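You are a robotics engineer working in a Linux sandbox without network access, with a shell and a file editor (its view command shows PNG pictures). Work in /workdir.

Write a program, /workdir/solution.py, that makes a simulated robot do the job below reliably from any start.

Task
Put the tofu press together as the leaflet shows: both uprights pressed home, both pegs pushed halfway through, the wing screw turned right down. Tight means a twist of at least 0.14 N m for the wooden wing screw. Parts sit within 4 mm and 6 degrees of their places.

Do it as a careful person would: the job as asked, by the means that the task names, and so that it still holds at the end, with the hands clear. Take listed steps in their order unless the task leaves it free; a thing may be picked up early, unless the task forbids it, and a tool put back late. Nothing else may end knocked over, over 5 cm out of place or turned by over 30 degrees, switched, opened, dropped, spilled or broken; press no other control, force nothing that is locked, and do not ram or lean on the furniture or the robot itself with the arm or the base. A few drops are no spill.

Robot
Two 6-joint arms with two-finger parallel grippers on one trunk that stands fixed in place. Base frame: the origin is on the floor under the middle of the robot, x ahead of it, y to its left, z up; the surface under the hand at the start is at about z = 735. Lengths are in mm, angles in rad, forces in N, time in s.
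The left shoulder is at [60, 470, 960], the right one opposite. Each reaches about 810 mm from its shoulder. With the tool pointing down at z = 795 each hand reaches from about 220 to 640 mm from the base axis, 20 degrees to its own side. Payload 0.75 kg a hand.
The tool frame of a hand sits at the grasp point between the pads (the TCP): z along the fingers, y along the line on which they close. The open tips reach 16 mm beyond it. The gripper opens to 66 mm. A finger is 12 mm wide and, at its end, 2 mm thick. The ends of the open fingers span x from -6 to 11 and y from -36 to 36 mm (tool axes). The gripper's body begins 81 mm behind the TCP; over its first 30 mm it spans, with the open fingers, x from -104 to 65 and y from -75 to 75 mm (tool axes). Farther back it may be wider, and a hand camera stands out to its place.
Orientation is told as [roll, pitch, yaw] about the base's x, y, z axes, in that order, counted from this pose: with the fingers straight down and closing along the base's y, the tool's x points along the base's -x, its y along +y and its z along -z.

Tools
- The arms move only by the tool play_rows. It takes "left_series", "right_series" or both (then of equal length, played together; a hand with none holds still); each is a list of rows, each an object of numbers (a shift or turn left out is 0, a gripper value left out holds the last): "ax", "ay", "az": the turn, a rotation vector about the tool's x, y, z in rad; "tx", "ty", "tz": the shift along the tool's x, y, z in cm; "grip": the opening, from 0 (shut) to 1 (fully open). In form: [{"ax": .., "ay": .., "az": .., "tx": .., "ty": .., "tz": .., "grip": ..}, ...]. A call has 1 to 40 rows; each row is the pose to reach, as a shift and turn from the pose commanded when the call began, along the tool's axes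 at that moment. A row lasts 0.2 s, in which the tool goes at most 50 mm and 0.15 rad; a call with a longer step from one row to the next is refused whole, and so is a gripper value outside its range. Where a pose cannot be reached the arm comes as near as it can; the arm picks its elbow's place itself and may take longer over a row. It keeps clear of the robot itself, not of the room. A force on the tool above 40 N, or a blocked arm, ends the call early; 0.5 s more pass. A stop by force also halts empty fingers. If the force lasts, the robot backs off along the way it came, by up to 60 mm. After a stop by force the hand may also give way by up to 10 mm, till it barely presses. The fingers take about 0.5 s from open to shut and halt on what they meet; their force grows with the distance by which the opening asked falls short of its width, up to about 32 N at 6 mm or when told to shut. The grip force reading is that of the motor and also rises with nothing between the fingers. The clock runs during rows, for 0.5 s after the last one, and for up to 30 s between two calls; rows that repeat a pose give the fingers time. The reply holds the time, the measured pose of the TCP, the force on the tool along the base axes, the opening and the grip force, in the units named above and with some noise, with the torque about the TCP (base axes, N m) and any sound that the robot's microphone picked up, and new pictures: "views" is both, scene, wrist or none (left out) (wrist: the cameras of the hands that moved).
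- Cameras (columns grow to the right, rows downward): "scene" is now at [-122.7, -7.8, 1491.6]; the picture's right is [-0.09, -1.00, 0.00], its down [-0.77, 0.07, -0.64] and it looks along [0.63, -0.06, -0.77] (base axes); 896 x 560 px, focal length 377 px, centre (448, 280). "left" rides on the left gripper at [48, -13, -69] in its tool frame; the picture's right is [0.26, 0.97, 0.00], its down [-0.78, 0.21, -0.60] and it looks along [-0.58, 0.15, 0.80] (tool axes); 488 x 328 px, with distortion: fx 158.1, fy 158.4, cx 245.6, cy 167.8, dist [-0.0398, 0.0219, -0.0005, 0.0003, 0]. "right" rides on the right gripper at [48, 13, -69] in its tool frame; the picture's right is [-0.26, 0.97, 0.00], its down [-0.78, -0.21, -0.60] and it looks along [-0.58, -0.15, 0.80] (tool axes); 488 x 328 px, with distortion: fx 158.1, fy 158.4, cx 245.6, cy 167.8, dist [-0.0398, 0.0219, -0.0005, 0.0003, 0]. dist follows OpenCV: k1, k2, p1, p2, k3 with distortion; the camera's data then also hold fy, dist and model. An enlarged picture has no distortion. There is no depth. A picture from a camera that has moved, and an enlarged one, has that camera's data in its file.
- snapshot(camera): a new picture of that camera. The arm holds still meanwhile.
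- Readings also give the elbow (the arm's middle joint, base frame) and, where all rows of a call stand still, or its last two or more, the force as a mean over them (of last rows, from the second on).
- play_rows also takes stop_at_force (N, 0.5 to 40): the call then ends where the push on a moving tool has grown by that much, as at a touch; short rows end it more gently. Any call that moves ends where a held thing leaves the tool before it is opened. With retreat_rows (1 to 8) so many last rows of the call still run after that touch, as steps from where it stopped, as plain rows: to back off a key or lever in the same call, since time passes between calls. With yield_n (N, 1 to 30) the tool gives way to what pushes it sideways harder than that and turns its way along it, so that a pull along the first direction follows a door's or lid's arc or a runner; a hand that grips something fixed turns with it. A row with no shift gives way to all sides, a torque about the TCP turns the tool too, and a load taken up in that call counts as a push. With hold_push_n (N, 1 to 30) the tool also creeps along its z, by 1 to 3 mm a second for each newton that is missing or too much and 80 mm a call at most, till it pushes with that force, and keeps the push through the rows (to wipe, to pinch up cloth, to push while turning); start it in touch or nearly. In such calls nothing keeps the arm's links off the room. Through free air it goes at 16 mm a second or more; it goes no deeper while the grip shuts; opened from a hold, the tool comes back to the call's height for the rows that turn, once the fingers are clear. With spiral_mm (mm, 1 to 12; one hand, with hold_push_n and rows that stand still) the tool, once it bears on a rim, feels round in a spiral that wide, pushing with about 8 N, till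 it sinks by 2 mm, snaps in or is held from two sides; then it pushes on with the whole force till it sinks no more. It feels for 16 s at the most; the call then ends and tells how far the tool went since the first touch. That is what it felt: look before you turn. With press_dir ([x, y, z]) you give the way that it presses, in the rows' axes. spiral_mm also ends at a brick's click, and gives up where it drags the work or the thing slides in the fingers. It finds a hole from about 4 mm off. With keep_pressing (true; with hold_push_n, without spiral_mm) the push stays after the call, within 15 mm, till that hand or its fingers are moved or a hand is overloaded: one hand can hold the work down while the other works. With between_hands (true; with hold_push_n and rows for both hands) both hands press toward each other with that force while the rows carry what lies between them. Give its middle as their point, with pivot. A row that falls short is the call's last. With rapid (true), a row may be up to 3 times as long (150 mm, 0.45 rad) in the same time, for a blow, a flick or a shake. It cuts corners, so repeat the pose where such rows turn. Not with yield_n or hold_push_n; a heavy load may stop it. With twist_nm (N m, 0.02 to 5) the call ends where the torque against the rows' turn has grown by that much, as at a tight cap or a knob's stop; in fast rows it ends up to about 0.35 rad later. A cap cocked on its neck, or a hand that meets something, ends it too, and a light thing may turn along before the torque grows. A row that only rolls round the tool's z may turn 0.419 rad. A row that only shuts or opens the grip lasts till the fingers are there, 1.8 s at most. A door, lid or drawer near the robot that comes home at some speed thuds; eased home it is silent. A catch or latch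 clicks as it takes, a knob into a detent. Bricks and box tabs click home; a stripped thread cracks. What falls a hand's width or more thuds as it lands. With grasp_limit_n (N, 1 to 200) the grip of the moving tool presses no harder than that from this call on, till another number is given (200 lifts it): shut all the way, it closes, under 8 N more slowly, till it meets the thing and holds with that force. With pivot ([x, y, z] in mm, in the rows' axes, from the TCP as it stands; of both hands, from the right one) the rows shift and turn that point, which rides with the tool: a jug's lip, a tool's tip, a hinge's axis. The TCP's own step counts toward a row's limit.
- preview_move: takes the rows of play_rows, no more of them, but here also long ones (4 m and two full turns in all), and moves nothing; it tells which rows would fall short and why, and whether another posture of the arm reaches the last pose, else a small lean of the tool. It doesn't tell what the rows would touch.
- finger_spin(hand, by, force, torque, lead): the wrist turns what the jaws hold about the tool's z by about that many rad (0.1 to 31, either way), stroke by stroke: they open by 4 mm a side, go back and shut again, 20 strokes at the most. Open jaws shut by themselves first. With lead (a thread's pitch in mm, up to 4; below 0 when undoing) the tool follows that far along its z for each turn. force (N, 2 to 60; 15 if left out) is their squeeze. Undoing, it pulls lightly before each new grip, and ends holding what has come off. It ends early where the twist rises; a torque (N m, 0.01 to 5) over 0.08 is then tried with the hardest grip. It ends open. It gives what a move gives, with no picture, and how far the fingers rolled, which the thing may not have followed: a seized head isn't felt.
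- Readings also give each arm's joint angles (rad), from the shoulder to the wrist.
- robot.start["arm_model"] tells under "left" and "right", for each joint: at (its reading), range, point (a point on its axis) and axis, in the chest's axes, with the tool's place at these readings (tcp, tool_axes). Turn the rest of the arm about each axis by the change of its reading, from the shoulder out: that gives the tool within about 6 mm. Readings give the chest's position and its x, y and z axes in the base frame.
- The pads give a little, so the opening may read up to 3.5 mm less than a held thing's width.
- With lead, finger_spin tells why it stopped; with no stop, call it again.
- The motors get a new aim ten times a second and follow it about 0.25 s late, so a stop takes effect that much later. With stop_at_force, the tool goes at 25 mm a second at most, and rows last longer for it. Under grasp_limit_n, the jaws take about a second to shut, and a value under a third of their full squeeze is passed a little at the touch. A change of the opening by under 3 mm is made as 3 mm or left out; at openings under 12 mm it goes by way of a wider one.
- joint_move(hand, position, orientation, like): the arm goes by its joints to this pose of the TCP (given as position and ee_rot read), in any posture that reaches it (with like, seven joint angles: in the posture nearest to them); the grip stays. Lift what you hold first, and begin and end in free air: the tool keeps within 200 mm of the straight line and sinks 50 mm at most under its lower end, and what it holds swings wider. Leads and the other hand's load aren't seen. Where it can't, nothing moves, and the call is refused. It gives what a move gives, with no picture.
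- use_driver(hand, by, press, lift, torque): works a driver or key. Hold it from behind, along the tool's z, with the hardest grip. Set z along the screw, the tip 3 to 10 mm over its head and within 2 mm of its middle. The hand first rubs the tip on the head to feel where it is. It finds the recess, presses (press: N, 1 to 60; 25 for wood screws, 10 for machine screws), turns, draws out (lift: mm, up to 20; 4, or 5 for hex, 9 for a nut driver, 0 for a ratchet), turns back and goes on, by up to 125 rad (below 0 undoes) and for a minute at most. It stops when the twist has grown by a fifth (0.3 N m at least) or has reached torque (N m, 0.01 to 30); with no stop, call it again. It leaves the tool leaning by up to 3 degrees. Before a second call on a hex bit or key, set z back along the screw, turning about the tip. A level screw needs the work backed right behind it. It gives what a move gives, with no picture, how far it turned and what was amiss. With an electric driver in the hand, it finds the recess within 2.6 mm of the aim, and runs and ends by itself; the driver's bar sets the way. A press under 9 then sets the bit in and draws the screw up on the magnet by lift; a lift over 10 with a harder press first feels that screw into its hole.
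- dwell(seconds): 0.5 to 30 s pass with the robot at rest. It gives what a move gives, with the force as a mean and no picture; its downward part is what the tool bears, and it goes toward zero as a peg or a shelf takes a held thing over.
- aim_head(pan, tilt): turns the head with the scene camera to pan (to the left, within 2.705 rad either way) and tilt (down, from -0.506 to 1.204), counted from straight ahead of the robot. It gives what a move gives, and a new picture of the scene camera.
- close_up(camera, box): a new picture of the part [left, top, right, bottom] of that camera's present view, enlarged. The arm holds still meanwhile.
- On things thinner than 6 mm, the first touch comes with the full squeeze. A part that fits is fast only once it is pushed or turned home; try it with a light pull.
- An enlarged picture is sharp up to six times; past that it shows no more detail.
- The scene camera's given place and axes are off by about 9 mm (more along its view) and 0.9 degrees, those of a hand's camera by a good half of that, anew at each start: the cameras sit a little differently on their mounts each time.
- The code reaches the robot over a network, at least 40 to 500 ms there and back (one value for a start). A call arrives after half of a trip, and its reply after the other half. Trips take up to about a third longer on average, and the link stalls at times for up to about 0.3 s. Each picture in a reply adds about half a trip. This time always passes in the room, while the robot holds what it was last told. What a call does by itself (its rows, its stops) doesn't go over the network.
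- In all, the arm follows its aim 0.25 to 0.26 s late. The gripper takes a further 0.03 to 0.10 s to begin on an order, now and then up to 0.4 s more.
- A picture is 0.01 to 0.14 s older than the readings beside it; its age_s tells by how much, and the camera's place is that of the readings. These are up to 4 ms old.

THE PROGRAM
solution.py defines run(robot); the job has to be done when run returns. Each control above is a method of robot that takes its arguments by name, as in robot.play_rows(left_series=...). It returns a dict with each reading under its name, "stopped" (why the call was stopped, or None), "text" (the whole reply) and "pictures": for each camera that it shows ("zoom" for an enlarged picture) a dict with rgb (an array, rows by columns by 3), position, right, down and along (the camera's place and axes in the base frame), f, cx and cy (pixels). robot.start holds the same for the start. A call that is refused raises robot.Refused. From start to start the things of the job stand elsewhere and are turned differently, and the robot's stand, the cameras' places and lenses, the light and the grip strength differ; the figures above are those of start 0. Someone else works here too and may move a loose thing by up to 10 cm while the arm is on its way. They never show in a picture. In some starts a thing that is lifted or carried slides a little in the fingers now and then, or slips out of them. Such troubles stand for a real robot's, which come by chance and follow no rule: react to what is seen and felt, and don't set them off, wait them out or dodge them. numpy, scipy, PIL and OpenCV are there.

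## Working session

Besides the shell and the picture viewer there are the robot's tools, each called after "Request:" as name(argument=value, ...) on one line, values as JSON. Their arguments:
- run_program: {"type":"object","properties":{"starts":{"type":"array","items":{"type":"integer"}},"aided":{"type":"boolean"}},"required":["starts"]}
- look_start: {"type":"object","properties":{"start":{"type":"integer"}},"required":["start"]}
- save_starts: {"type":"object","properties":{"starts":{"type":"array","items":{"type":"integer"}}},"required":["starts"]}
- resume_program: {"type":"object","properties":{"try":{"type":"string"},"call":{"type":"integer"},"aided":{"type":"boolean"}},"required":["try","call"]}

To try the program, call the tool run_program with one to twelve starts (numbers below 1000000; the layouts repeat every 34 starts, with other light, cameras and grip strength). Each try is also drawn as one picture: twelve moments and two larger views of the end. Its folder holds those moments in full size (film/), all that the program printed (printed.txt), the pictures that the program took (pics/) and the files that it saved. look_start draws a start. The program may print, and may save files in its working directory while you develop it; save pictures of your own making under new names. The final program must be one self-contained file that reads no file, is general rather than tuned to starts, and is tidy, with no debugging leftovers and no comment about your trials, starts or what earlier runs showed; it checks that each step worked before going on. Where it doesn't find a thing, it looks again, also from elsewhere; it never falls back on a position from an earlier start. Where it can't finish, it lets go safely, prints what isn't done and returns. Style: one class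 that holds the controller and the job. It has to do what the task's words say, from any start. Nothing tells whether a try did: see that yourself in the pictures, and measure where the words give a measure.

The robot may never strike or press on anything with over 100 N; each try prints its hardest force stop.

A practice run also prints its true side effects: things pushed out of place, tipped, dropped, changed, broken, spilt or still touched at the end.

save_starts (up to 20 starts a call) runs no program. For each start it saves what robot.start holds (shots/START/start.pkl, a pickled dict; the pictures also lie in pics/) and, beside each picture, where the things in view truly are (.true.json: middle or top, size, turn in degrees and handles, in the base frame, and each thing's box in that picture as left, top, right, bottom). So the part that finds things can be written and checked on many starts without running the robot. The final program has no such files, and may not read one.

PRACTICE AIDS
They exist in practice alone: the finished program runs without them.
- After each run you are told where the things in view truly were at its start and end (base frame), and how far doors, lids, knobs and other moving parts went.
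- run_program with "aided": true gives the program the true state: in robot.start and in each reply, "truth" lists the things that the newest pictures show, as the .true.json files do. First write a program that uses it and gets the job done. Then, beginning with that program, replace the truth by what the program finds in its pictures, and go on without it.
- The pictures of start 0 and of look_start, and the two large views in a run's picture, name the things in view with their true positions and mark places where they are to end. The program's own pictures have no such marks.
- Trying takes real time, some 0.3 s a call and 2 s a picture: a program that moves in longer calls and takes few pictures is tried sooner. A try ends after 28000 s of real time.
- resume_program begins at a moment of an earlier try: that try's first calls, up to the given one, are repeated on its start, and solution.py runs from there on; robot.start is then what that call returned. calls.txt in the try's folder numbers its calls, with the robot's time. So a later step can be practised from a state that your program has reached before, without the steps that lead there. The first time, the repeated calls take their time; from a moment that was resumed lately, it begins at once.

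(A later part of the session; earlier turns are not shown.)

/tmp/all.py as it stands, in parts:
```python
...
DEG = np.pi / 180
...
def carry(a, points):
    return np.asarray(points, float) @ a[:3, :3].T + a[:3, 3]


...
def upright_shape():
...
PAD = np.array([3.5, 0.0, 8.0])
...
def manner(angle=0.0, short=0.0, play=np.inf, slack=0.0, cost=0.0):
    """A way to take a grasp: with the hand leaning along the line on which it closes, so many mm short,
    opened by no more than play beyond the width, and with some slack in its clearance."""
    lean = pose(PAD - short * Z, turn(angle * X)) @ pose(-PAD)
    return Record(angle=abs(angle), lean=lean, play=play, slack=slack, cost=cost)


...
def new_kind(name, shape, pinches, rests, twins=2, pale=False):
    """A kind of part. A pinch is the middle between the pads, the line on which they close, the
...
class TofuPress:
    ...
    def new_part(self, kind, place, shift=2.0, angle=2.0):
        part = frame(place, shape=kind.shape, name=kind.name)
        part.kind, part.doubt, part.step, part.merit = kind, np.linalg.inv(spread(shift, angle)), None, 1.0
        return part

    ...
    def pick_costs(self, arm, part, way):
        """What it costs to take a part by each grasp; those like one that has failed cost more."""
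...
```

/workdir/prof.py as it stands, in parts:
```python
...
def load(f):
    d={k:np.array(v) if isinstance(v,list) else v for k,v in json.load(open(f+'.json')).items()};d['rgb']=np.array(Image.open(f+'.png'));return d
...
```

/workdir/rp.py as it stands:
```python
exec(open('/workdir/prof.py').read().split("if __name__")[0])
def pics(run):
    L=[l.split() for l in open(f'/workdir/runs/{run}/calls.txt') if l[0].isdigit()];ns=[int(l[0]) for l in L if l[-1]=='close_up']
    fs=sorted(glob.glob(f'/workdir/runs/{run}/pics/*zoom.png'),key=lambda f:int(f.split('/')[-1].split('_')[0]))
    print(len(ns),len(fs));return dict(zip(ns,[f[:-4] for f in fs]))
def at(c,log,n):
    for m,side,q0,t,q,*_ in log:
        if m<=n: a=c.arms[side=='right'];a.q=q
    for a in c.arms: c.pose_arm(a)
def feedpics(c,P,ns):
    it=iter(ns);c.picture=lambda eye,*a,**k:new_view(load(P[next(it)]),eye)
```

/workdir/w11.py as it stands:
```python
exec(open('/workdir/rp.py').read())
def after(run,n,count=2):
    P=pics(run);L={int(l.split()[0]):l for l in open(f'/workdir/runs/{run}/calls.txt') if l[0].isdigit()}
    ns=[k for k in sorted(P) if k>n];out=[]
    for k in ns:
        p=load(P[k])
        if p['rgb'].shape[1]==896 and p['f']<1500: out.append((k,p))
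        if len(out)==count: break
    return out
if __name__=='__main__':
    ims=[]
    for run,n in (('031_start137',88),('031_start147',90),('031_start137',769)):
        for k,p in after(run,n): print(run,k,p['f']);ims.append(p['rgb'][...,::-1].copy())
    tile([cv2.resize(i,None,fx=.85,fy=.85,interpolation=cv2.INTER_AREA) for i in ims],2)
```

```bash
cd /workdir; for r in 032_start175 032_start182 036_start184 036_start187 036_start189 036_start209 039_start231 043_start255; do echo "== $r"; grep -n -A14 -E "plan upright .* way 9" runs/$r/printed.txt | cut -c1-170 | head -48; done; cat harness.py
```

```text
== 032_start175
== 032_start182
== 036_start184
== 036_start187
== 036_start189
140:  plan upright left cost 14.8 way 9 direct True w32.0 pad [  0.   0. -38.] tilt 35 (13.4s)
141-  look 311 all 0.94 base 0.00 0.0/0.0 | tool 1.6/0.2 | upright 0.1/0.2 0.97
142-  look 314 all 0.93 base 0.00 0.0/0.0 | tool 0.4/0.1 | upright 0.1/0.1 0.94
143-  settle 317 x3 True tol 1.0 miss 0.3
144-  grasp 318 left w32.0 gap 31.0 F32.2 tilt 30
145-  look 321 all 0.90 base 0.00 0.0/0.0 | tool 0.5/0.1 | upright 0.5/0.4 0.93
146-== ck 321 fetched t=511.5 real=876
147-  look 324 all 0.89 base 0.96 0.1/0.0 | tool 0.6/0.1 | upright 0.2/0.2 0.89
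148-  settle 326 x2 False tol 0.5 miss 2.7
149-  look 328 all 0.89 base 0.95 0.1/0.0 | tool 0.4/0.0 | upright 0.0/0.1 0.91
150-  settle 331 x3 True tol 0.5 miss 1.3
151-  feed 335 22.2/0.5 19.4/0.5 17.1/0.9 13.3/0.4 11.2/0.2 F [-3.4  2.1  4.6]
152-  look 337 all 0.88 base 0.95 0.1/0.0 | tool 0.1/0.1 | upright 0.1/0.1 0.93
153-  feed 340 11.3/0.3 2.4/0.3 1.0/0.6 1.0/1.0 F [-6.   4.7  9.2]
154-  look 342 all 0.89 base 0.95 0.2/0.0 | tool 0.3/0.1 | upright 0.1/0.1 0.90
== 036_start209
140:  plan upright right cost 19.2 way 9 direct True w24.0 pad [ 0.  0. 60.] tilt 47 (0.3s)
141-  look 311 all 0.95 base 0.00 0.0/0.0 | tool 1.1/0.1 | upright 0.1/0.2 0.97
142-  look 314 all 0.95 base 0.00 0.0/0.0 | tool 0.2/0.1 | upright 0.0/0.1 0.98
143-  grasp 316 left w24.0 gap 23.0 F33.4 tilt 0
144-  look 319 all 0.94 base 0.00 0.0/0.0 | tool 0.4/0.1 | upright 0.4/0.7 0.98
145-== ck 319 fetched t=628.7 real=965
146-  look 323 all 0.90 base 0.98 0.0/0.0 | tool 0.3/0.1 | upright 0.3/0.3 0.95
147-  settle 325 x2 False tol 0.5 miss 1.6
148-  look 327 all 0.89 base 0.94 0.0/0.0 | tool 0.2/0.0 | upright 0.1/0.0 0.94
149-  settle 331 x4 True tol 0.5 miss 0.4
150-  feed 334 21.2/0.3 18.2/0.5 14.5/0.1 9.7/0.5 F [-7.8  3.7  5. ]
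151-  look 336 all 0.89 base 0.92 0.2/0.0 | tool 0.6/0.0 | upright 0.4/0.3 0.93
152-  feed 338 9.3/0.2 1.4/0.4 0.5/1.3 F [-10.5   5.8   8.1]
153-  look 340 all 0.89 base 0.91 0.0/0.0 | tool 0.1/0.1 | upright 0.3/0.1 0.94
154-   SOUND 343 heard: snap
--
160:  plan upright right cost 16.6 way 9 direct True w24.0 pad [ 0.  0. 60.] tilt 55 (0.4s)
161-  look 353 all 0.85 base 0.00 0.0/0.0 | tool 2.1/0.3 | upright 3.3/0.2 0.85
162-  look 356 all 0.91 base 0.00 0.0/0.0 | tool 0.5/0.0 | upright 0.1/0.1 0.89
163-  settle 360 x4 False tol 1.0 miss 2.9
164-  grasp 361 right w24.0 gap 23.2 F32.8 tilt 47
165-  look 364 all 0.86 base 0.00 0.0/0.0 | tool 1.3/0.2 | upright 5.3/4.4 0.95
166-== ck 364 fetched t=721.4 real=1052
167-  look 368 all 0.88 base 0.97 0.1/0.0 | tool 2.3/0.3 | upright 1.3/1.0 0.95
168-  settle 370 x2 False tol 0.5 miss 2.9
169-  look 372 all 0.88 base 0.97 0.0/0.0 | tool 0.4/0.1 | upright 0.2/0.1 0.93
170-  settle 376 x4 True tol 0.5 miss 0.6
171-  feed 380 20.5/0.2 17.1/0.5 15.8/0.4 12.8/0.8 9.7/1.0 F [ 3.1 -0.1  5. ]
172-  look 382 all 0.88 base 0.95 0.1/0.0 | tool 0.4/0.1 | upright 0.3/0.2 0.94
173-  feed 384 9.5/0.5 3.0/0.5 0.1/0.4 F [1.4 0.5 4.1]
174-  look 386 all 0.89 base 0.96 0.2/0.0 | tool 0.2/0.1 | upright 0.3/0.1 0.93
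== 039_start231
== 043_start255
import pickle,os,time,sys,traceback
np.set_printoptions(precision=1,suppress=True,linewidth=200)
_d=open('/workdir/dev.py').read();exec(_d[_d.index('def draw'):])
U=np.array([1,1,1,57.3,57.3,57.3])
class Counted:
    def __init__(s,r,n=0): s.r=r;s.n=n;s.start=r.start;s.Refused=r.Refused;s.t=0
    def __getattr__(s,k):
        f=getattr(s.r,k)
        def g(**a):
            o=f(**a);s.n+=1;s.t=o.get('time_s',s.t);s.last=o
            if o.get('stopped'): print('   STOPPED',s.n,k,o['stopped'])
            return o
        return g
sz=lambda g:f'{length(g[:3]):.1f}/{length(g[3:])/DEG:.1f}'
class Dev(TofuPress):
    def look(s,arms,parts,points,**k):
        nodes=[a.tool for a in arms]+[p for p in parts if not any(a.held is p for a in arms)]+[a.held for a in arms if a.held];b0=s.base.local.copy();before=[n.local.copy() for n in nodes]
        r=super().look(arms,parts,points,**k)
        th=[s.base,s.board]+[p for p in s.parts if p.step or any(p is n for n in nodes)]
        os.makedirs('looks',exist_ok=True)
        tile([draw(v,th,s.blockers(),560/v.size[1]) for v in r.views],len(r.views),f'looks/{s.robot.n:04d}.jpg')
        print(f'  look {s.robot.n} all {r.share(*th):.2f} base {r.share(s.base):.2f} {sz(gap(b0,s.base.local))}',*[f"| {n.name or 'tool'} {sz(gap(b,n.local))}"+(f' {r.share(n):.2f}' if n.name else '') for n,b in zip(nodes,before)])
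        return r
    def follow(s,arm,postures,*a,**k):
        q0=arm.q.copy();b=arm.bias.copy();r=super().follow(arm,postures,*a,**k)
        s.log.append((s.robot.n,arm.side,q0,np.array(postures)[-1],arm.q.copy(),arm.aim.copy(),b,a,k,arm.force));return r
    def take(s,reply):
        r=super().take(reply)
        for l in reply.get('text','').split('\n'):
            if l.startswith('heard'): print('   SOUND',getattr(s.robot,'n',0),l)
        return r
    def slide(s,arm,target,pace=8.0,free=True):
        super().slide(arm,target,pace,free)
        if getattr(s,'cur',None) and arm.held and hasattr(arm.held,'home') and not free:
            m=s.misfit(arm.held,s.cur);s.trace.append(f'{m.out:.1f}/{m.aside:.1f}')
    def settle(s,arm,target,tolerance=1.0,points=(PAD,),*a,**k):
        n=s.robot.n;ok=super().settle(arm,target,tolerance,points,*a,**k)
        if not ok or s.robot.n-n>2: print(f'  settle {s.robot.n} x{s.robot.n-n} {ok} tol {tolerance} miss {np.linalg.norm(s.misplaced(arm,target,points),axis=1).max():.1f}')
        return ok
    def feed(s,arm,part,step,*a,**k):
        s.cur=step;m=s.misfit(part,step);s.trace=[f'{m.out:.1f}/{m.aside:.1f}']
        try: return super().feed(arm,part,step,*a,**k)
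        finally: s.cur=None;print('  feed',s.robot.n,*s.trace,'F',arm.force)
    def plan_pick(s,part,step):
        t=time.time();o=super().plan_pick(part,step);k=part.kind;g=k.grasps[o.index]
        if not getattr(s,'quiet',0): print(f'  plan {part.name} {o.arm.side} cost {o.cost:.1f} way {o.way.cost} direct {o.direct} w{k.widths[o.index]} pad {carry(g,PAD)} tilt {np.arccos(-(world(part)@g)[2,2])/DEG:.0f} ({time.time()-t:.1f}s)')
        return o
    def plan_meeting(s,giver,part,step):
        t=time.time();o=super().plan_meeting(giver,part,step)
        if o is None: print('  no meeting');return o
        k=part.kind;g=k.grasps[o.index]
        print(f'  meet cost {o.cost:.1f} w{k.widths[o.index]} pad {carry(g,PAD)} at {o.place[:3,3]} ({time.time()-t:.1f}s)');return o
    def close_on(s,arm,part,*a,**k):
        super().close_on(arm,part,*a,**k);print(f"  grasp {s.robot.n} {arm.side} w{part.width} gap {arm.opening} F{s.robot.last[arm.side+'_grasp_force']} tilt {np.arccos(-arm.tool.local[2,2])/DEG:.0f}")
    def let_go(s,arm,*a):
        p=arm.held
        if p.step and p.parent is arm.tool: s.rep(p.step,'held')
        super().let_go(arm,*a)
    def stroke(s,arm,step,angle):
        r=super().stroke(arm,step,angle)
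        print(f'  stroke {s.robot.n} {angle/DEG:.0f} halted {r} out {s.misfit(step.part,step).out:.1f} head {heading(world(step.part))/DEG:.0f} base {heading(s.base.local)/DEG:.1f} Tz {arm.torque[2]:.2f} gap {arm.opening}');return r
    def find(s,kind,views):
        p=super().find(kind,views);print('  find',s.robot.n,kind.name,*((p.local[:3,3],p.local[:3,2],f'{p.merit:.2f}') if p else ['NONE']));return p
    def forget(s,p): print('  forget',p.name);super().forget(p)
    def best_match(s,views,node,*a):
        r=super().best_match(views,node,*a);print(f'  best_match {s.robot.n} {node.name or "base"} {r:.2f}');return r
    def take_wing(s,step):
        p=super().take_wing(step)
        if p.ahead: print(f'  ahead {p.ahead/DEG:.0f}')
        return p
    def tamp(s,step): s.rep(step,'TAMP');return super().tamp(step)
    def push_through(s,step): s.rep(step,'PUSH');return super().push_through(step)
    def lay_aside(s,*a): print('  LAY ASIDE',s.robot.n);s.quiet=True;super().lay_aside(*a);s.quiet=False
    def recover(s,step,th):
        s.ntr=getattr(s,'ntr',0)+1;s.save('trouble')
        if s.ntr>9 or time.time()-T0>6000: print('CAP');raise SystemExit
        super().recover(step,th);s.show(f'looks/rec{s.robot.n}',s.survey()) if 0 else None
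    def review(s,views,step):
        super().review(views,step);s.show(f'looks/{s.robot.n:04d}',views)
    def prepare(s):
        if not s.steps:
            super().prepare();print('  base',s.base.local[:3,3],*[a.error[:6]/DEG for a in s.arms]);s.save('prepared')
    def carry_out(s,step):
        if step.done and not s.steps[-1].done: return
        print('##',step.name)
        if getattr(s,'troubled',False):
            s.troubled=False
            try: TofuPress.recover(s,step,False)
            except Trouble as t: print(t)
        super().carry_out(step);s.rep(step,'DONE');s.save()
        if step.name==getattr(s,'until',None): raise SystemExit
    def put(s,arm,step): s.save('fetched');super().put(arm,step)
    def wind_down(s,step): s.save('wind');super().wind_down(step)
    def run(s):
        try: super().run()
        except SystemExit: pass
        finally:
            for st in s.steps:
                if st.part: s.rep(st,'END')
            if s.base: print('base',s.base.local[:3,3],f'{heading(s.base.local)/DEG:.1f} t={s.robot.t} calls {s.robot.n} real={time.time()-T0:.0f}')
    def rep(s,step,tag=''):
        m=s.misfit(step.part,step);print(f' {tag} {step.name}: out {m.out:.1f} lag {m.lag:.1f} aside {m.aside:.1f} askew {m.askew/DEG:.1f}')
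    def save(s,name=''):
        d={k:v for k,v in vars(s).items() if k!='robot'}
        pickle.dump((s.robot.n,d),open(f'ck_{s.robot.n}.pkl','wb'));print(f'== ck {s.robot.n} {name} t={s.robot.t} real={time.time()-T0:.0f}');sys.stdout.flush()
    def show(s,name,views,things=None):
        tile([draw(v,things or [s.base,s.board]+s.parts,s.blockers()) for v in views],2,name+'.jpg')
def begin(robot,ck=None):
    global T0;T0=time.time()
    if ck is None:
        c=Dev(Counted(robot));c.log=[];return c
    n,d=pickle.load(open('/workdir/runs/'+ck,'rb'));c=Dev.__new__(Dev);c.failures=[];c.tight=False;vars(c).update(d);c.robot=Counted(robot,n)
    fresh=kinds_of_part();c.until=None
    for k,v in vars(c.kinds).items(): vars(v).update(vars(getattr(fresh,k)))
    for p in c.parts: p.shape=p.kind.shape;p.widest=getattr(p,'widest',66);p.merit=getattr(p,'merit',1)
    c.base.shape=base_shape();c.board.shape=board_shape();c.guard=frame(pose(),c.trunk,guard_shape());c.trunk.local=pose(np.mean([a.error[6:9] for a in c.arms],0))
    if not hasattr(c.table,'fronts'): c.table.fronts=np.full(100,130)
    old=c.steps;c.steps=[];c.lay_out_steps()
    for a,b in zip(old,c.steps):
        b.part=a.part;b.begun=getattr(a,'begun',False);b.done=getattr(a,'done',bool(a.part) and a is not old[-1])
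        if a.part: a.part.step=b;a.part.home=pose(b.home[:3,3],a.part.home[:3,:3])
    return c
```

```bash
cd /workdir; export OMP_NUM_THREADS=1 OPENBLAS_NUM_THREADS=1; cat > w42.py <<'E'
exec(open('/workdir/w11.py').read().split("\nif __name__")[0])
np.set_printoptions(precision=2,suppress=True,linewidth=200)
c=ck('043_start261/ck_405.pkl')
L=pickle.load(open('up23.pkl','rb'))
pin=[((0, 0, z), axis, width, abs(z + 5) / 50) for z in (-46,-38, -22, -6, 10) for axis, width in ((X, 32), (Y, 26))]
pin+= [((0, 0, z), axis, width, abs(z) / 60) for z in (-64,38, 60) for axis, width in ((X, 24), (Y, 18))]
k2=new_kind('upright',upright_shape(),pin,[])
a=c.arms[0]
W={'0':manner(),'12':manner(12*DEG,4),'21':manner(21*DEG,4),'21p':manner(21*DEG,4,8,1.2),'29':manner(29*DEG,4),'29p':manner(29*DEG,4,8,1.2),'36p':manner(36*DEG,4,8,1.2)}
for kind in (c.kinds.upright,k2):
  for x in (206,200,194,188,182):
    P=L.copy();P[:3,3]=(x,342,754.5);part=c.new_part(kind,P)
    o=f'{x}: '
    for n,w in W.items():
        w2=manner(-w.angle,4,w.play,w.slack)
        cs=np.minimum(c.pick_costs(a,part,w),c.pick_costs(a,part,w2 if w.angle else w));k=cs.argmin()
        o+=f'{n}:{np.isfinite(cs).sum()}'+(f'({cs.min():.1f} z{carry(kind.grasps[k],PAD)[2]:.0f})' if np.isfinite(cs.min()) else '')+'  '
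    print(o)
E
python3 w42.py
```

```text
206: 0:0  12:0  21:5(5.4 z-38)  21p:7(4.7 z-38)  29:1(8.0 z-38)  29p:5(3.0 z-38)  36p:1(4.4 z-38)  
200: 0:0  12:0  21:0  21p:0  29:1(11.1 z-38)  29p:5(4.2 z-38)  36p:0  
194: 0:0  12:0  21:0  21p:0  29:0  29p:3(5.3 z-38)  36p:0  
188: 0:0  12:0  21:0  21p:0  29:0  29p:0  36p:0  
182: 0:0  12:0  21:0  21p:0  29:0  29p:0  36p:0  
206: 0:0  12:0  21:19(3.5 z-64)  21p:23(3.2 z-64)  29:15(1.4 z-64)  29p:27(1.2 z-64)  36p:14(1.2 z-64)  
200: 0:0  12:0  21:6(4.9 z-64)  21p:7(3.9 z-64)  29:12(2.5 z-64)  29p:24(2.3 z-64)  36p:13(1.6 z-64)  
194: 0:0  12:0  21:0  21p:2(6.6 z-64)  29:8(3.7 z-64)  29p:15(3.3 z-64)  36p:12(2.8 z-64)  
188: 0:0  12:0  21:0  21p:0  29:3(4.9 z-64)  29p:6(4.5 z-64)  36p:8(4.0 z-64)  
182: 0:0  12:0  21:0  21p:0  29:0  29p:0  36p:5(5.9 z-64)  
```

```bash
cd /workdir; sed -n 140,410p src/l_job.py; grep -h -E "END plate|DONE plate|held plate" runs/03[0-9]*/printed.txt runs/04*/printed.txt | cut -c1-80 | grep -E "held|END" | paste - - | head -40
```

```text
    def leading(self, part, step):
        """The points of a part that go in first."""
        ahead = part.shape.skin @ (step.home[:3, :3].T @ step.way)
        return part.shape.skin[ahead > ahead.max() - 2]

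    def tool_for(self, part, step, out, aside=np.zeros(3)):
        """The tool pose at which a held part is so many mm short of home."""
        return shifted(self.goal(step, out), aside) @ inverse(step.home) @ part.home @ inverse(part.local)

    def look_at(self, arms, part, step):
        """Looks at a part together with its place and its mates."""
        points = np.vstack([self.outline(part), carry(self.goal(step), part.shape.skin)])
        seen = self.look(arms, [part] + [mate.part for mate, _ in step.mates], points)
        if seen.share(part) < 0.4:
            raise Trouble(f"the {part.name} is not where it should be")
        if seen.seen(*self.built()) > 20 and seen.share(*self.built()) < 0.5:
            raise Trouble("the base is not where it was")
        if self.turned_over(part, seen.views[-1]):
            raise Trouble("the block is upside down")
        return seen

    def line_up(self, arm, part, step, out, aside=np.zeros(3), tries=7):
        """Holds a part over its place, with its leading end well aligned; tells how far aside that is."""
        points, tool = carry(part.local, self.leading(part, step)), self.tool_for(part, step, out, aside)
        self.settle(arm, tool, step.play, points, self.way_in(step), tries, 6.0)
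        return np.linalg.norm(np.cross(self.misplaced(arm, tool, points), self.way_in(step)), axis=1).max()

    def feed(self, arm, part, step, last, aside):
        """Leads a part on by short, light steps till it is there or goes no farther."""
        stalls, out, beyond = 0, self.misfit(part, step).out, 0.4 if step.kind is self.kinds.peg else 2.5
        while out > last + 0.6 and stalls < (4 if out > last + 1.8 else 1):
            ahead = max([gate for gate in step.gates if gate - 3 < out] + [last])
            stride = np.clip(out - ahead - 2, 3.5, 11.0) + 0.8 * stalls
            self.slide(arm, self.tool_for(part, step, max(out - stride, last - beyond), aside), 4.0, free=False)
            before, out = out, self.misfit(part, step).out
            stalls = stalls + 1 if before - out < 0.6 else stalls * (before - out < 1.8)
        part.doubt = part.doubt + swinging(part, 0.8, 1.2)
        self.base.doubt = self.base.doubt + sliding(0.8)
        for mate, _ in step.mates:
            mate.part.doubt = mate.part.doubt + np.linalg.inv(spread(0.3, 0.5))

    def put(self, arm, step):
        """Sets the held part in, as far as it goes without force, and looks after each gate. Where it
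        has caught, it is lifted a little and tried again slightly to one side."""
        part, plan = arm.held, self.plan_put(arm, step)
        part.home = step.home @ plan.twin
        self.travel(arm, self.posture(arm, self.tool_for(part, step, step.entry + 22, step.clear)))
        part.doubt = part.doubt + swinging(part, 1.0, 1.5)
        for out, aside, tries in ((7, step.clear, 2), (3, np.zeros(3), 7)):
            expected = self.tool_for(part, step, step.entry + out)
            self.look_at([arm], part, step)
            change = gap(expected, self.tool_for(part, step, step.entry + out))
            if length(change[:3]) + 60 * length(change[3:]) > 16:
                raise Trouble(f"the {part.name} or its place has shifted")
            miss = self.line_up(arm, part, step, step.entry + out, aside, tries)
        if miss > 4:
            raise Trouble(f"the {part.name} cannot be lined up with its place")
        way, misses, stood, step.begun = self.way_in(step), 0, self.base.local[:3, 3].copy(), True
        stages = [gate - 7 for gate in step.gates if gate - 7 > plan.last + 4] + [plan.last]
        while stages:
            self.feed(arm, part, step, stages[0], aside)
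            self.look_at([arm], part, step)
            lag = self.misfit(part, step).lag
            gate = min([gate for gate in step.gates if gate > lag - 8], default=step.entry)
            if lag < stages[0] + 3.2 or lag < step.gates[-1] - 8:
                stages.pop(0)
                continue
            misses += 1
            if misses > 8 or length(self.base.local[:3, 3] - stood) > 8:
                raise Trouble(f"the {part.name} does not go in")
            aside = 0.55 * np.sqrt(misses - 1) * turn(2.4 * misses * way) @ np.cross(way, Y)
            self.slide(arm, shifted(arm.tool.local, -(gate + 4 - self.misfit(part, step).out) * way), 5.0)
            self.line_up(arm, part, step, gate + 3, aside)
        part.step, step.part = step, part

    def follow_fall(self, arm, step):
        """Finds a part that was let go of above its place: it may have dropped home, or have stuck."""
        part, out = step.part, self.misfit(step.part, step).out
        points = np.vstack([self.outline(part), carry(self.goal(step), part.shape.skin)])
        views = [self.picture(eye, points) for eye in (arm.eye, self.head)]
        starts = [inverse(self.base.local) @ self.goal(step, share * out) @ inverse(step.home) @ part.home
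                  for share in (0, 0.5, 1)]
        self.best_match(views, part, starts, np.linalg.inv(spread(np.array([1.0, 1.0, 2.0]), 2.0)))

    def press(self, arm, step, point, most):
        """Pushes down on an upright, harder and harder till it snaps home or the fingers slide."""
        start = arm.tool.local.copy()
        for force in range(8, most + 1, 3):
            if self.snapped() or start[2, 3] - arm.tool.local[2, 3] > 6:
                break
            self.bear(arm, shifted(start, -1.0 * Z), point, -force * Z)
        self.base.doubt = self.base.doubt + sliding(1.0)

    def snapped(self):
        return any("snap" in line for line in self.sounds)

    def tamp(self, step):
        """Presses on a part's top with the shut fingertips, toward the end that stands higher."""
        part, lag = step.part, max(self.misfit(step.part, step).lag, 0)
        heights = part.shape.skin @ step.home[2, :3]
        top = part.shape.skin[heights > heights.max() - 0.5]
        middle = (top.min(0) + top.max(0)) / 2
        spot = middle + 0.5 * (top[np.argmax(top @ world(part)[2, :3])] - middle) * (np.ptp(top, axis=0) > 60)
        arm, tool_at = self.plan_touch(part, carry(world(part), spot) + np.outer((25, 0, -lag), Z))
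        self.park(self.other(arm))
        self.grip(arm, 0)
        self.travel(arm, self.posture(arm, tool_at(carry(world(part), spot) + 25 * Z)))
        self.look_at([arm], part, step)
        point = carry(world(part), spot)
        self.settle(arm, tool_at(point + 4 * Z), 1.0, tries=3)
        for depth in np.arange(1, lag + 6, 3):
            self.slide(arm, tool_at(point - depth * Z), 3.0, free=False)
            if length(arm.tool.local[:3, 3] - tool_at(point - depth * Z)[:3, 3]) > 4:
                break
        if step.kind is self.kinds.upright:
            self.press(arm, step, point, 32)
        self.slide(arm, tool_at(point + 30 * Z))
        part.doubt = part.doubt + np.linalg.inv(spread(np.array([0.5, 0.5, 1 + lag / 2]), 2.0))
        return arm

    def bedded(self, step, out):
        """A peg's pose on the base as it lies in its hole, tipped by its weight if its middle is outside."""
        tip = -2.7 * DEG * np.sign(out) * (abs(out) > 14)
        drop = 0.6 + abs(tip) * (abs(out) - 12)
        return nudge(inverse(self.base.local) @ self.goal(step, out), np.r_[-drop * Z, tip * Y])

    def bed_in(self, step):
        """Finds in a picture how far a peg is in its hole."""
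        part, outs = step.part, (self.misfit(step.part, step).out, 26, 13, 0, -13)
        starts, doubt = [self.bedded(step, out) for out in outs], self.wandering(part, 5, 1)
        part.local, part.doubt = starts[0], doubt
        seen = self.look([], [part], np.vstack([carry(self.goal(step, out), part.shape.skin) for out in outs]))
        if seen.share(part) < 0.85:
            self.best_match(seen.views, part, [part.local] + starts, doubt)

    def push_through(self, step):
        """Takes a peg anew by a free end, lifts it to the middle of its hole and leads it on till it stands
        out equally on both sides."""
        part, kind = step.part, step.kind
        at = world(part) @ kind.grasps
        there = pose(self.misfit(part, step).out * self.way_in(step)) @ at
        tools = np.stack([at, backed(at, 18), backed(at, 40), there, backed(there, 30)], 1)
        solids = self.obstacles(without=[part])
        costs = np.array([self.run_costs(arm, tools, kind.openings[:, None], solids) for arm in self.arms])
        if not np.isfinite(costs.min()):
            self.forget(part)
            raise Trouble(f"the {step.name} is out of reach")
        side, index = np.unravel_index(costs.argmin(), costs.shape)
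        arm = self.arms[side]
        self.park(self.other(arm))
        self.close_on(arm, part, index)
        out, middle = self.misfit(part, step).out, [part.local[:3, 3]]
        self.base.doubt = self.base.doubt + sliding(0.1 * abs(out))
        if out > 10:
            self.settle(arm, self.goal(step, out) @ inverse(part.local), 0.5, middle, self.way_in(step), 3, 4.0)
        self.settle(arm, self.goal(step) @ inverse(part.local), 1.0, tries=3, pace=4.0)
        self.let_go(arm)
        return arm

    # ------------------------------------------------------------ the wing screw

    PITCH = 5.0

    def wound(self, step, angle):
        """The screw's pose once it has been turned in by a further angle."""
        out = self.misfit(step.part, step).out - self.PITCH * angle / (2 * np.pi)
        return pose(self.goal(step, out)[:3, 3], turn((heading(world(step.part)) - angle) * Z))

    def rethread(self, step, angle, doubt):
        """Takes the screw to have turned by an angle, give or take so many degrees."""
        part = step.part
        part.local, part.parent = inverse(self.base.local) @ self.wound(step, angle), self.base
        rise = np.hypot(np.sqrt(part.doubt[2, 2]), 0.3 * abs(angle))
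        part.doubt = np.linalg.inv(spread(np.array([0.3, 0.3, rise]), np.array([0.3, 0.3, doubt])))

    def skewed(self, grasps, angle):
        """Grasps of the screw with the hand set an angle ahead of its wing."""
        return pose(axes=turn(-angle * Z)) @ grasps

    def plan_stroke(self, step, arm, wings, ahead):
        """Which of these grasps turns the screw farthest with ease, and how far."""
        kind, angles = step.kind, np.linspace(0, np.pi, 37)
        tools = np.array([self.wound(step, angle) for angle in angles]) @ self.skewed(kind.grasps[wings, None], ahead)
        runs = np.stack([tools[:, 1:], tools[:, :-1], backed(tools[:, 1:], 30), backed(tools[:, :-1], 40)], 2)
        openings = kind.openings[wings, None, None] + 30 * ahead
        costs = self.run_costs(arm, runs, openings, self.obstacles(without=[step.part]))
        distances = np.abs(backward(arm, tools[:, :1])[0] - arm.q).max(-1)
        merits = 4 * angles[1:] - np.maximum.accumulate(costs, 1) - 0.6 * distances
        skew_cost, least = (30, 18 * DEG) if self.misfit(step.part, step).out < 1.6 else (6, 30 * DEG)
        merits -= skew_cost * ahead + 30 * np.maximum(least - angles[1:], 0)
        index, k = np.unravel_index(merits.argmax(), merits.shape)
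        return Record(arm=arm, index=wings[index], ahead=ahead, angle=angles[k + 1], merit=merits.max())

    def take_wing(self, step):
        """Takes the screw by its wing where a long stroke can follow. Fingers that shut on the wing's
        flat sides may be set a little ahead of it: they bring it round as they close."""
        part, kind = step.part, step.kind
        pads = carry_all(kind.grasps, PAD[None])[:, 0]
        wings = np.nonzero((pads[:, 2] > 20) & (np.abs(pads[:, 1]) < 1) & (kind.grasps[:, 2, 2] < -0.1))[0]
        flats = wings[kind.widths[wings] < 20]
        choices = [(wings, 0.0)] + [(flats, angle * DEG) for angle in (8, 16, 24)]
        plans = [self.plan_stroke(step, arm, *choice) for arm in self.arms for choice in choices]
        near = {arm.side: length(arm.tool.local[:3, 3] - world(part)[:3, 3]) < 120 for arm in self.arms}
        plan = max(plans, key=lambda plan: plan.merit + 3 * near[plan.arm.side])
        if not np.isfinite(plan.merit):
            raise Trouble("the wing screw is out of reach")
        self.park(self.other(plan.arm))
        grasp = kind.grasps[plan.index]
        way = manner(plan.ahead)
        way.lean = inverse(grasp) @ self.skewed(grasp, plan.ahead)
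        self.close_on(plan.arm, part, plan.index, way, again=near[plan.arm.side])
        self.rethread(step, plan.ahead, 2 + 0.5 * plan.ahead / DEG)
        return plan

    def stroke(self, arm, step, angle):
        """Turns the screw with the hand that holds its wing; tells whether the twist ended that."""
        start, postures = arm.tool.local.copy(), [arm.q]
        grasp = inverse(self.wound(step, 0)) @ start
        for share in np.linspace(0, angle, int(angle / 0.11) + 2)[1:]:
            postures.append(self.posture(arm, self.wound(step, share) @ grasp, postures[-1]))
        try:
            self.follow(arm, postures[1:], 44.0, free=False, twist_nm=0.35)
        except Trouble as trouble:
            if "torque" not in str(trouble):
                raise
            return True
        finally:
            self.rethread(step, -gap(start, arm.tool.local)[5], 4)
            self.base.doubt = self.base.doubt + sliding(1.0, 1.5)
        return False

    def turn_wing(self, arm, step, room):
        """Turns the screw by an angle, in small steps near its seat, and tells whether it has come tight.
        It has once the torque reads well above the joints' friction, or holds the fingers apart, or turns
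        the whole press: each of these takes more than 0.14 N m."""
        facing, halted, twist, friction = heading(self.base.local), False, 0.3, 0.5
        while arm.opening < step.part.width + 3.5:
            if halted or room < 2 * DEG:
                return False
            free = (self.misfit(step.part, step).out - 1.0) / self.PITCH * 2 * np.pi
            angle = min(max(free, np.clip(13 * (0.8 - twist), 2.5, 8) * DEG), room)
            halted, room, twist = self.stroke(arm, step, angle), room - angle, arm.torque[2]
            if halted or free - angle < 1.0:
                if twist > max(friction + 0.3, 0.6):
                    break
                self.look([arm], [], np.vstack([self.outline(step.part), self.outline(self.base)]))
                if facing - heading(self.base.local) > 1.5 * DEG:
                    break
            friction = min(friction, twist)
        return self.misfit(step.part, step).out < 2.5

    def wind_down(self, step):
        """Turns the screw in, stroke by stroke, till it is tight."""
        for _ in range(70):
            if self.tight:
                return
            self.rethread(step, 0, 5)
            plan = self.take_wing(step)
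            self.tight = self.turn_wing(plan.arm, step, plan.angle)
            self.let_go(plan.arm, 32.0)
            if self.tight:
                self.rethread(step, 0, 8)
                self.look_at([plan.arm], step.part, step)
                self.tight = self.misfit(step.part, step).out < 2.5
        raise Trouble("the wing screw does not come tight")
 held plate: out -0.2 lag 0.0 aside 1.0 askew 0.5	 END plate: out -1.3 lag -0.8 aside 0.6 askew 0.5
 held plate: out 11.1 lag 11.3 aside 0.6 askew 0.5	 END plate: out 0.4 lag 0.6 aside 1.3 askew 0.4
 held plate: out -0.5 lag -0.2 aside 0.9 askew 0.3	 END plate: out -0.4 lag -0.3 aside 1.3 askew 0.1
 held plate: out -0.0 lag 0.1 aside 1.1 askew 0.3	 END plate: out -0.2 lag 0.6 aside 0.8 askew 0.9
 held plate: out 0.7 lag 1.0 aside 1.9 askew 0.2	 END plate: out 0.8 lag 1.3 aside 2.8 askew 0.4
 held plate: out 0.2 lag 0.8 aside 0.5 askew 0.5	 END plate: out -1.0 lag -0.3 aside 1.0 askew 0.6
 held plate: out 10.4 lag 10.8 aside 4.1 askew 0.6	 held plate: out 10.1 lag 10.4 aside 3.9 askew 0.5
 held plate: out 9.9 lag 10.3 aside 4.4 askew 0.6	 held plate: out 10.1 lag 10.7 aside 4.0 askew 0.8
 held plate: out 10.3 lag 11.1 aside 3.7 askew 1.1	 held plate: out 0.8 lag 1.0 aside 1.0 askew 0.3
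 END plate: out 0.8 lag 1.0 aside 1.8 askew 0.2	 held plate: out 0.0 lag 0.6 aside 1.4 askew 0.5
 END plate: out -0.9 lag -0.4 aside 1.3 askew 0.4	 held plate: out -0.2 lag 0.1 aside 1.2 askew 0.4
 END plate: out -0.4 lag -0.3 aside 1.4 askew 0.5	 held plate: out 19.4 lag 19.8 aside 0.8 askew 0.4
 END plate: out -3.0 lag -0.8 aside 1.5 askew 2.5	 held plate: out -0.5 lag -0.2 aside 0.8 askew 0.3
 END plate: out -0.1 lag 0.3 aside 2.0 askew 0.7	 held plate: out 0.2 lag 0.3 aside 1.0 askew 0.2
 END plate: out 0.0 lag 0.4 aside 0.9 askew 0.3	 held plate: out 0.1 lag 0.4 aside 0.9 askew 0.4
 END plate: out -0.2 lag 0.4 aside 0.2 askew 0.8	 held plate: out -0.3 lag 0.6 aside 1.7 askew 1.0
 END plate: out -0.3 lag 0.6 aside 1.3 askew 0.8	 held plate: out -0.2 lag 0.2 aside 1.7 askew 0.6
 END plate: out -0.9 lag 0.4 aside 2.6 askew 1.3	 END plate: out -0.3 lag 0.5 aside 1.3 askew 0.8
 held plate: out -0.0 lag 0.1 aside 0.7 askew 0.1	 END plate: out -0.4 lag 0.1 aside 0.9 askew 0.5
 held plate: out 0.2 lag 0.7 aside 0.7 askew 0.5	 END plate: out -0.7 lag -0.1 aside 0.8 askew 0.6
 held plate: out -0.3 lag 0.1 aside 1.0 askew 0.4	 END plate: out -0.5 lag -0.5 aside 1.3 askew 0.2
 held plate: out 0.0 lag 0.2 aside 0.9 askew 0.5	 END plate: out 0.0 lag 0.5 aside 1.0 askew 0.4
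 held plate: out -0.0 lag 0.4 aside 0.8 askew 0.5	 END plate: out -0.7 lag 0.5 aside 1.1 askew 1.2
 held plate: out 0.0 lag 0.7 aside 1.2 askew 0.7	 END plate: out -0.7 lag -0.5 aside 1.5 askew 0.4
 held plate: out -0.5 lag -0.3 aside 0.8 askew 0.4	 END plate: out -0.8 lag -0.7 aside 1.2 askew 0.3
 held plate: out 1.0 lag 2.8 aside 1.7 askew 1.8	 END plate: out -0.7 lag -0.0 aside 2.9 askew 0.7
```

```bash
cd /workdir; sed -n 1,85p src/c_parts.py; grep -n -B3 -A10 "held plate" runs/043_start261/printed.txt; python3 - <<'E'
import json
for t in json.load(open('/workdir/shots/23/pics/000_scene.true.json'))['things']: print(t['name'],t['size'])
E
```

```text
# ---------------------------------------------------------------- the kit
# Kit axes: the origin is the middle of the base's top, x away from the robot, y along the base.

SURFACE, BOARD_TOP, TABLE_TOP = 735.0, -24.0, -36.0
GROOVE_X, NOTCH_Y, POST_Y = 50.3, 65.0, 108.0
STRIPS = np.arange(-594, 600, 12)
SIDE_AXES = np.array([Y, Z, X]).T


def board_shape():
    """The board with its racks, sockets and rails."""
    s = new_shape()
    add_box(s, (-220, -450, TABLE_TOP), (120, 450, BOARD_TOP), 0.5, ends=(0, 0.25), solid=False)
    add_solid(s, (-220, -450, TABLE_TOP), (120, 450, BOARD_TOP))
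    for y in (375, 270):
        add_box(s, (-191.8, y - 19.8, BOARD_TOP), (-148.2, y + 19.8, -12), 0, ends=(0, 0.3), weight=0.5)
        add_slot(s, (-170, y, -12), (12.8, 9.8))
    for x in (-180, -130):
        add_box(s, (x - 4, -270, BOARD_TOP), (x + 4, -185, -9), 0, ends=(0, 1), weight=0.5)
    for x in (-85, -30, 30, 85):
        for near in (x - 13.5, x + 5.5):
            add_solid(s, (near, 275, BOARD_TOP), (near + 8, 325, -6))
    add_rod(s, 20, BOARD_TOP, 0, ends=(0, 1), centre=(-145, -375), weight=0.3)
    add_circle(s, (-145, -375, 0), Z, 9.8, hole=True, weight=0.5)
    return finished(s)


def table_shape(fronts):
    """The table with the leaflet, and with room for what else lies beside the board or, in each
    strip, from so far behind it."""
    s = new_shape()
    add_solid(s, (-600, -900, TABLE_TOP - 40), (600, 900, TABLE_TOP))
    add_solid(s, (165, -240, TABLE_TOP), (330, 240, 240))
    add_solid(s, (-600, 560, TABLE_TOP), (500, 900, 10))
    for ys, xs in zip(STRIPS.reshape(-1, 5), fronts.reshape(-1, 5)):
        add_solid(s, (max(xs.min() + 10, 140), ys[0] - 6, TABLE_TOP), (500, ys[-1] + 6, 10))
    return finished(s)


def base_shape():
    s = new_shape()
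    add_box(s, (-85, -135, BOARD_TOP), (85, 135, 0), 3, ends=(0.2, 1))
    for k in (-1, 1):
        add_slot(s, (GROOVE_X * k, 0, 0), (5.3, 85.6), weight=0.5)
        add_slot(s, (0, POST_Y * k, 0), (12.3, 9.3), weight=2)
    return finished(s)


def side_shape(half, height, notch, floor, holes, rows):
    """A mould side: thickness along x, length along y, its notches open toward +z."""
    s = new_shape()
    low, high = -height / 2, height / 2
    cuts = [notch + 5.4, notch - 5.4, -notch + 5.4, -notch - 5.4]
    outline = [(-half, low), (half, low), (half, high)]
    for a, b in (cuts[:2], cuts[2:]):
        outline += [(a, high), (a, floor), (b, floor), (b, high)]
    add_prism(s, outline + [(-half, high)], -5, 5, 0.0, SIDE_AXES)
    add_solid(s, (-5, -half, low), (5, half, floor))
    for a, b in ((cuts[0], half), (cuts[2], cuts[1]), (-half, cuts[3])):
        add_solid(s, (-5, a, low), (5, b, high))
    for y in holes:
        for z in rows:
            for k in (-1, 1):
                add_circle(s, (5 * k, y, z), k * X, 2, hole=True, weight=0.4)
    return finished(s)


def plate_shape():
    s = new_shape()
    add_box(s, (-43, -58, -19), (43, 58, -9.3), 0.9, ends=(0.5, 1))
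    add_rod(s, 10.8, -9.3, 19, 1.0, ends=(0, 0.5), weight=0.6)
    return finished(s)


def block_shape():
    s = new_shape()
    add_rod(s, 22, -28, 28, 2.5, ends=(0, 1))
    add_circle(s, (0, 0, -28), -Z, 22, 1.5)
    add_circle(s, (0, 0, 28), Z, 11.1, hole=True)
    add_circle(s, (0, 0, -28), -Z, 12.7, hole=True)
    return finished(s)


108-  look 237 all 0.87 base 0.98 0.5/0.0 | tool 1.1/0.1 | plate 4.0/2.2 0.83
109-  feed 246 53.4/2.3 42.4/0.9 30.7/0.4 18.3/1.4 7.9/2.0 2.5/1.0 2.2/1.1 2.0/1.5 2.0/1.6 1.5/1.5 F [-10.4  -8.3   6.6]
110-  look 248 all 0.87 base 0.96 0.6/0.1 | tool 0.5/0.1 | plate 0.7/1.4 0.81
111: held plate: out 1.0 lag 2.8 aside 1.7 askew 1.8
112-  look 252 all 0.88 base 0.96 0.0/0.0 | tool 0.4/0.1 | plate 2.9/0.9 0.94
113- DONE plate: out -0.7 lag 0.2 aside 3.3 askew 1.0
114-== ck 252  t=453.5 real=684
115-## block
116-  plan block right cost 1.9 way 0.0 direct True w44.0 pad [0. 0. 0.] tilt 20 (0.7s)
117-  look 256 all 0.97 base 0.00 0.0/0.0 | tool 0.5/0.1 | block 0.4/1.1 0.99
118-  look 260 all 0.97 base 0.00 0.0/0.0 | tool 0.4/0.0 | block 0.1/0.2 0.99
119-  grasp 263 right w44.0 gap 43.0 F28.6 tilt 20
120-  look 266 all 0.97 base 0.00 0.0/0.0 | tool 0.1/0.0 | block 0.4/0.6 0.99
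121-== ck 266 fetched t=477.2 real=714
long mould side [170.0, 10.0, 66.0]
short mould side [140.0, 10.0, 60.0]
locking peg [8.0, 8.0, 80.0]
long mould side [170.0, 10.0, 66.0]
short mould side [140.0, 10.0, 60.0]
locking peg [8.0, 8.0, 80.0]
pressing plate [116.0, 86.0, 38.0]
pressure block [44.0, 44.0, 56.0]
press beam [260.0, 44.0, 24.0]
press upright [26.0, 32.0, 142.0]
press upright [26.0, 32.0, 142.0]
wooden wing screw [54.0, 28.0, 71.0]Traceback (most recent call last):
  File "<stdin>", line 2, in <module>
KeyError: 'size'
```

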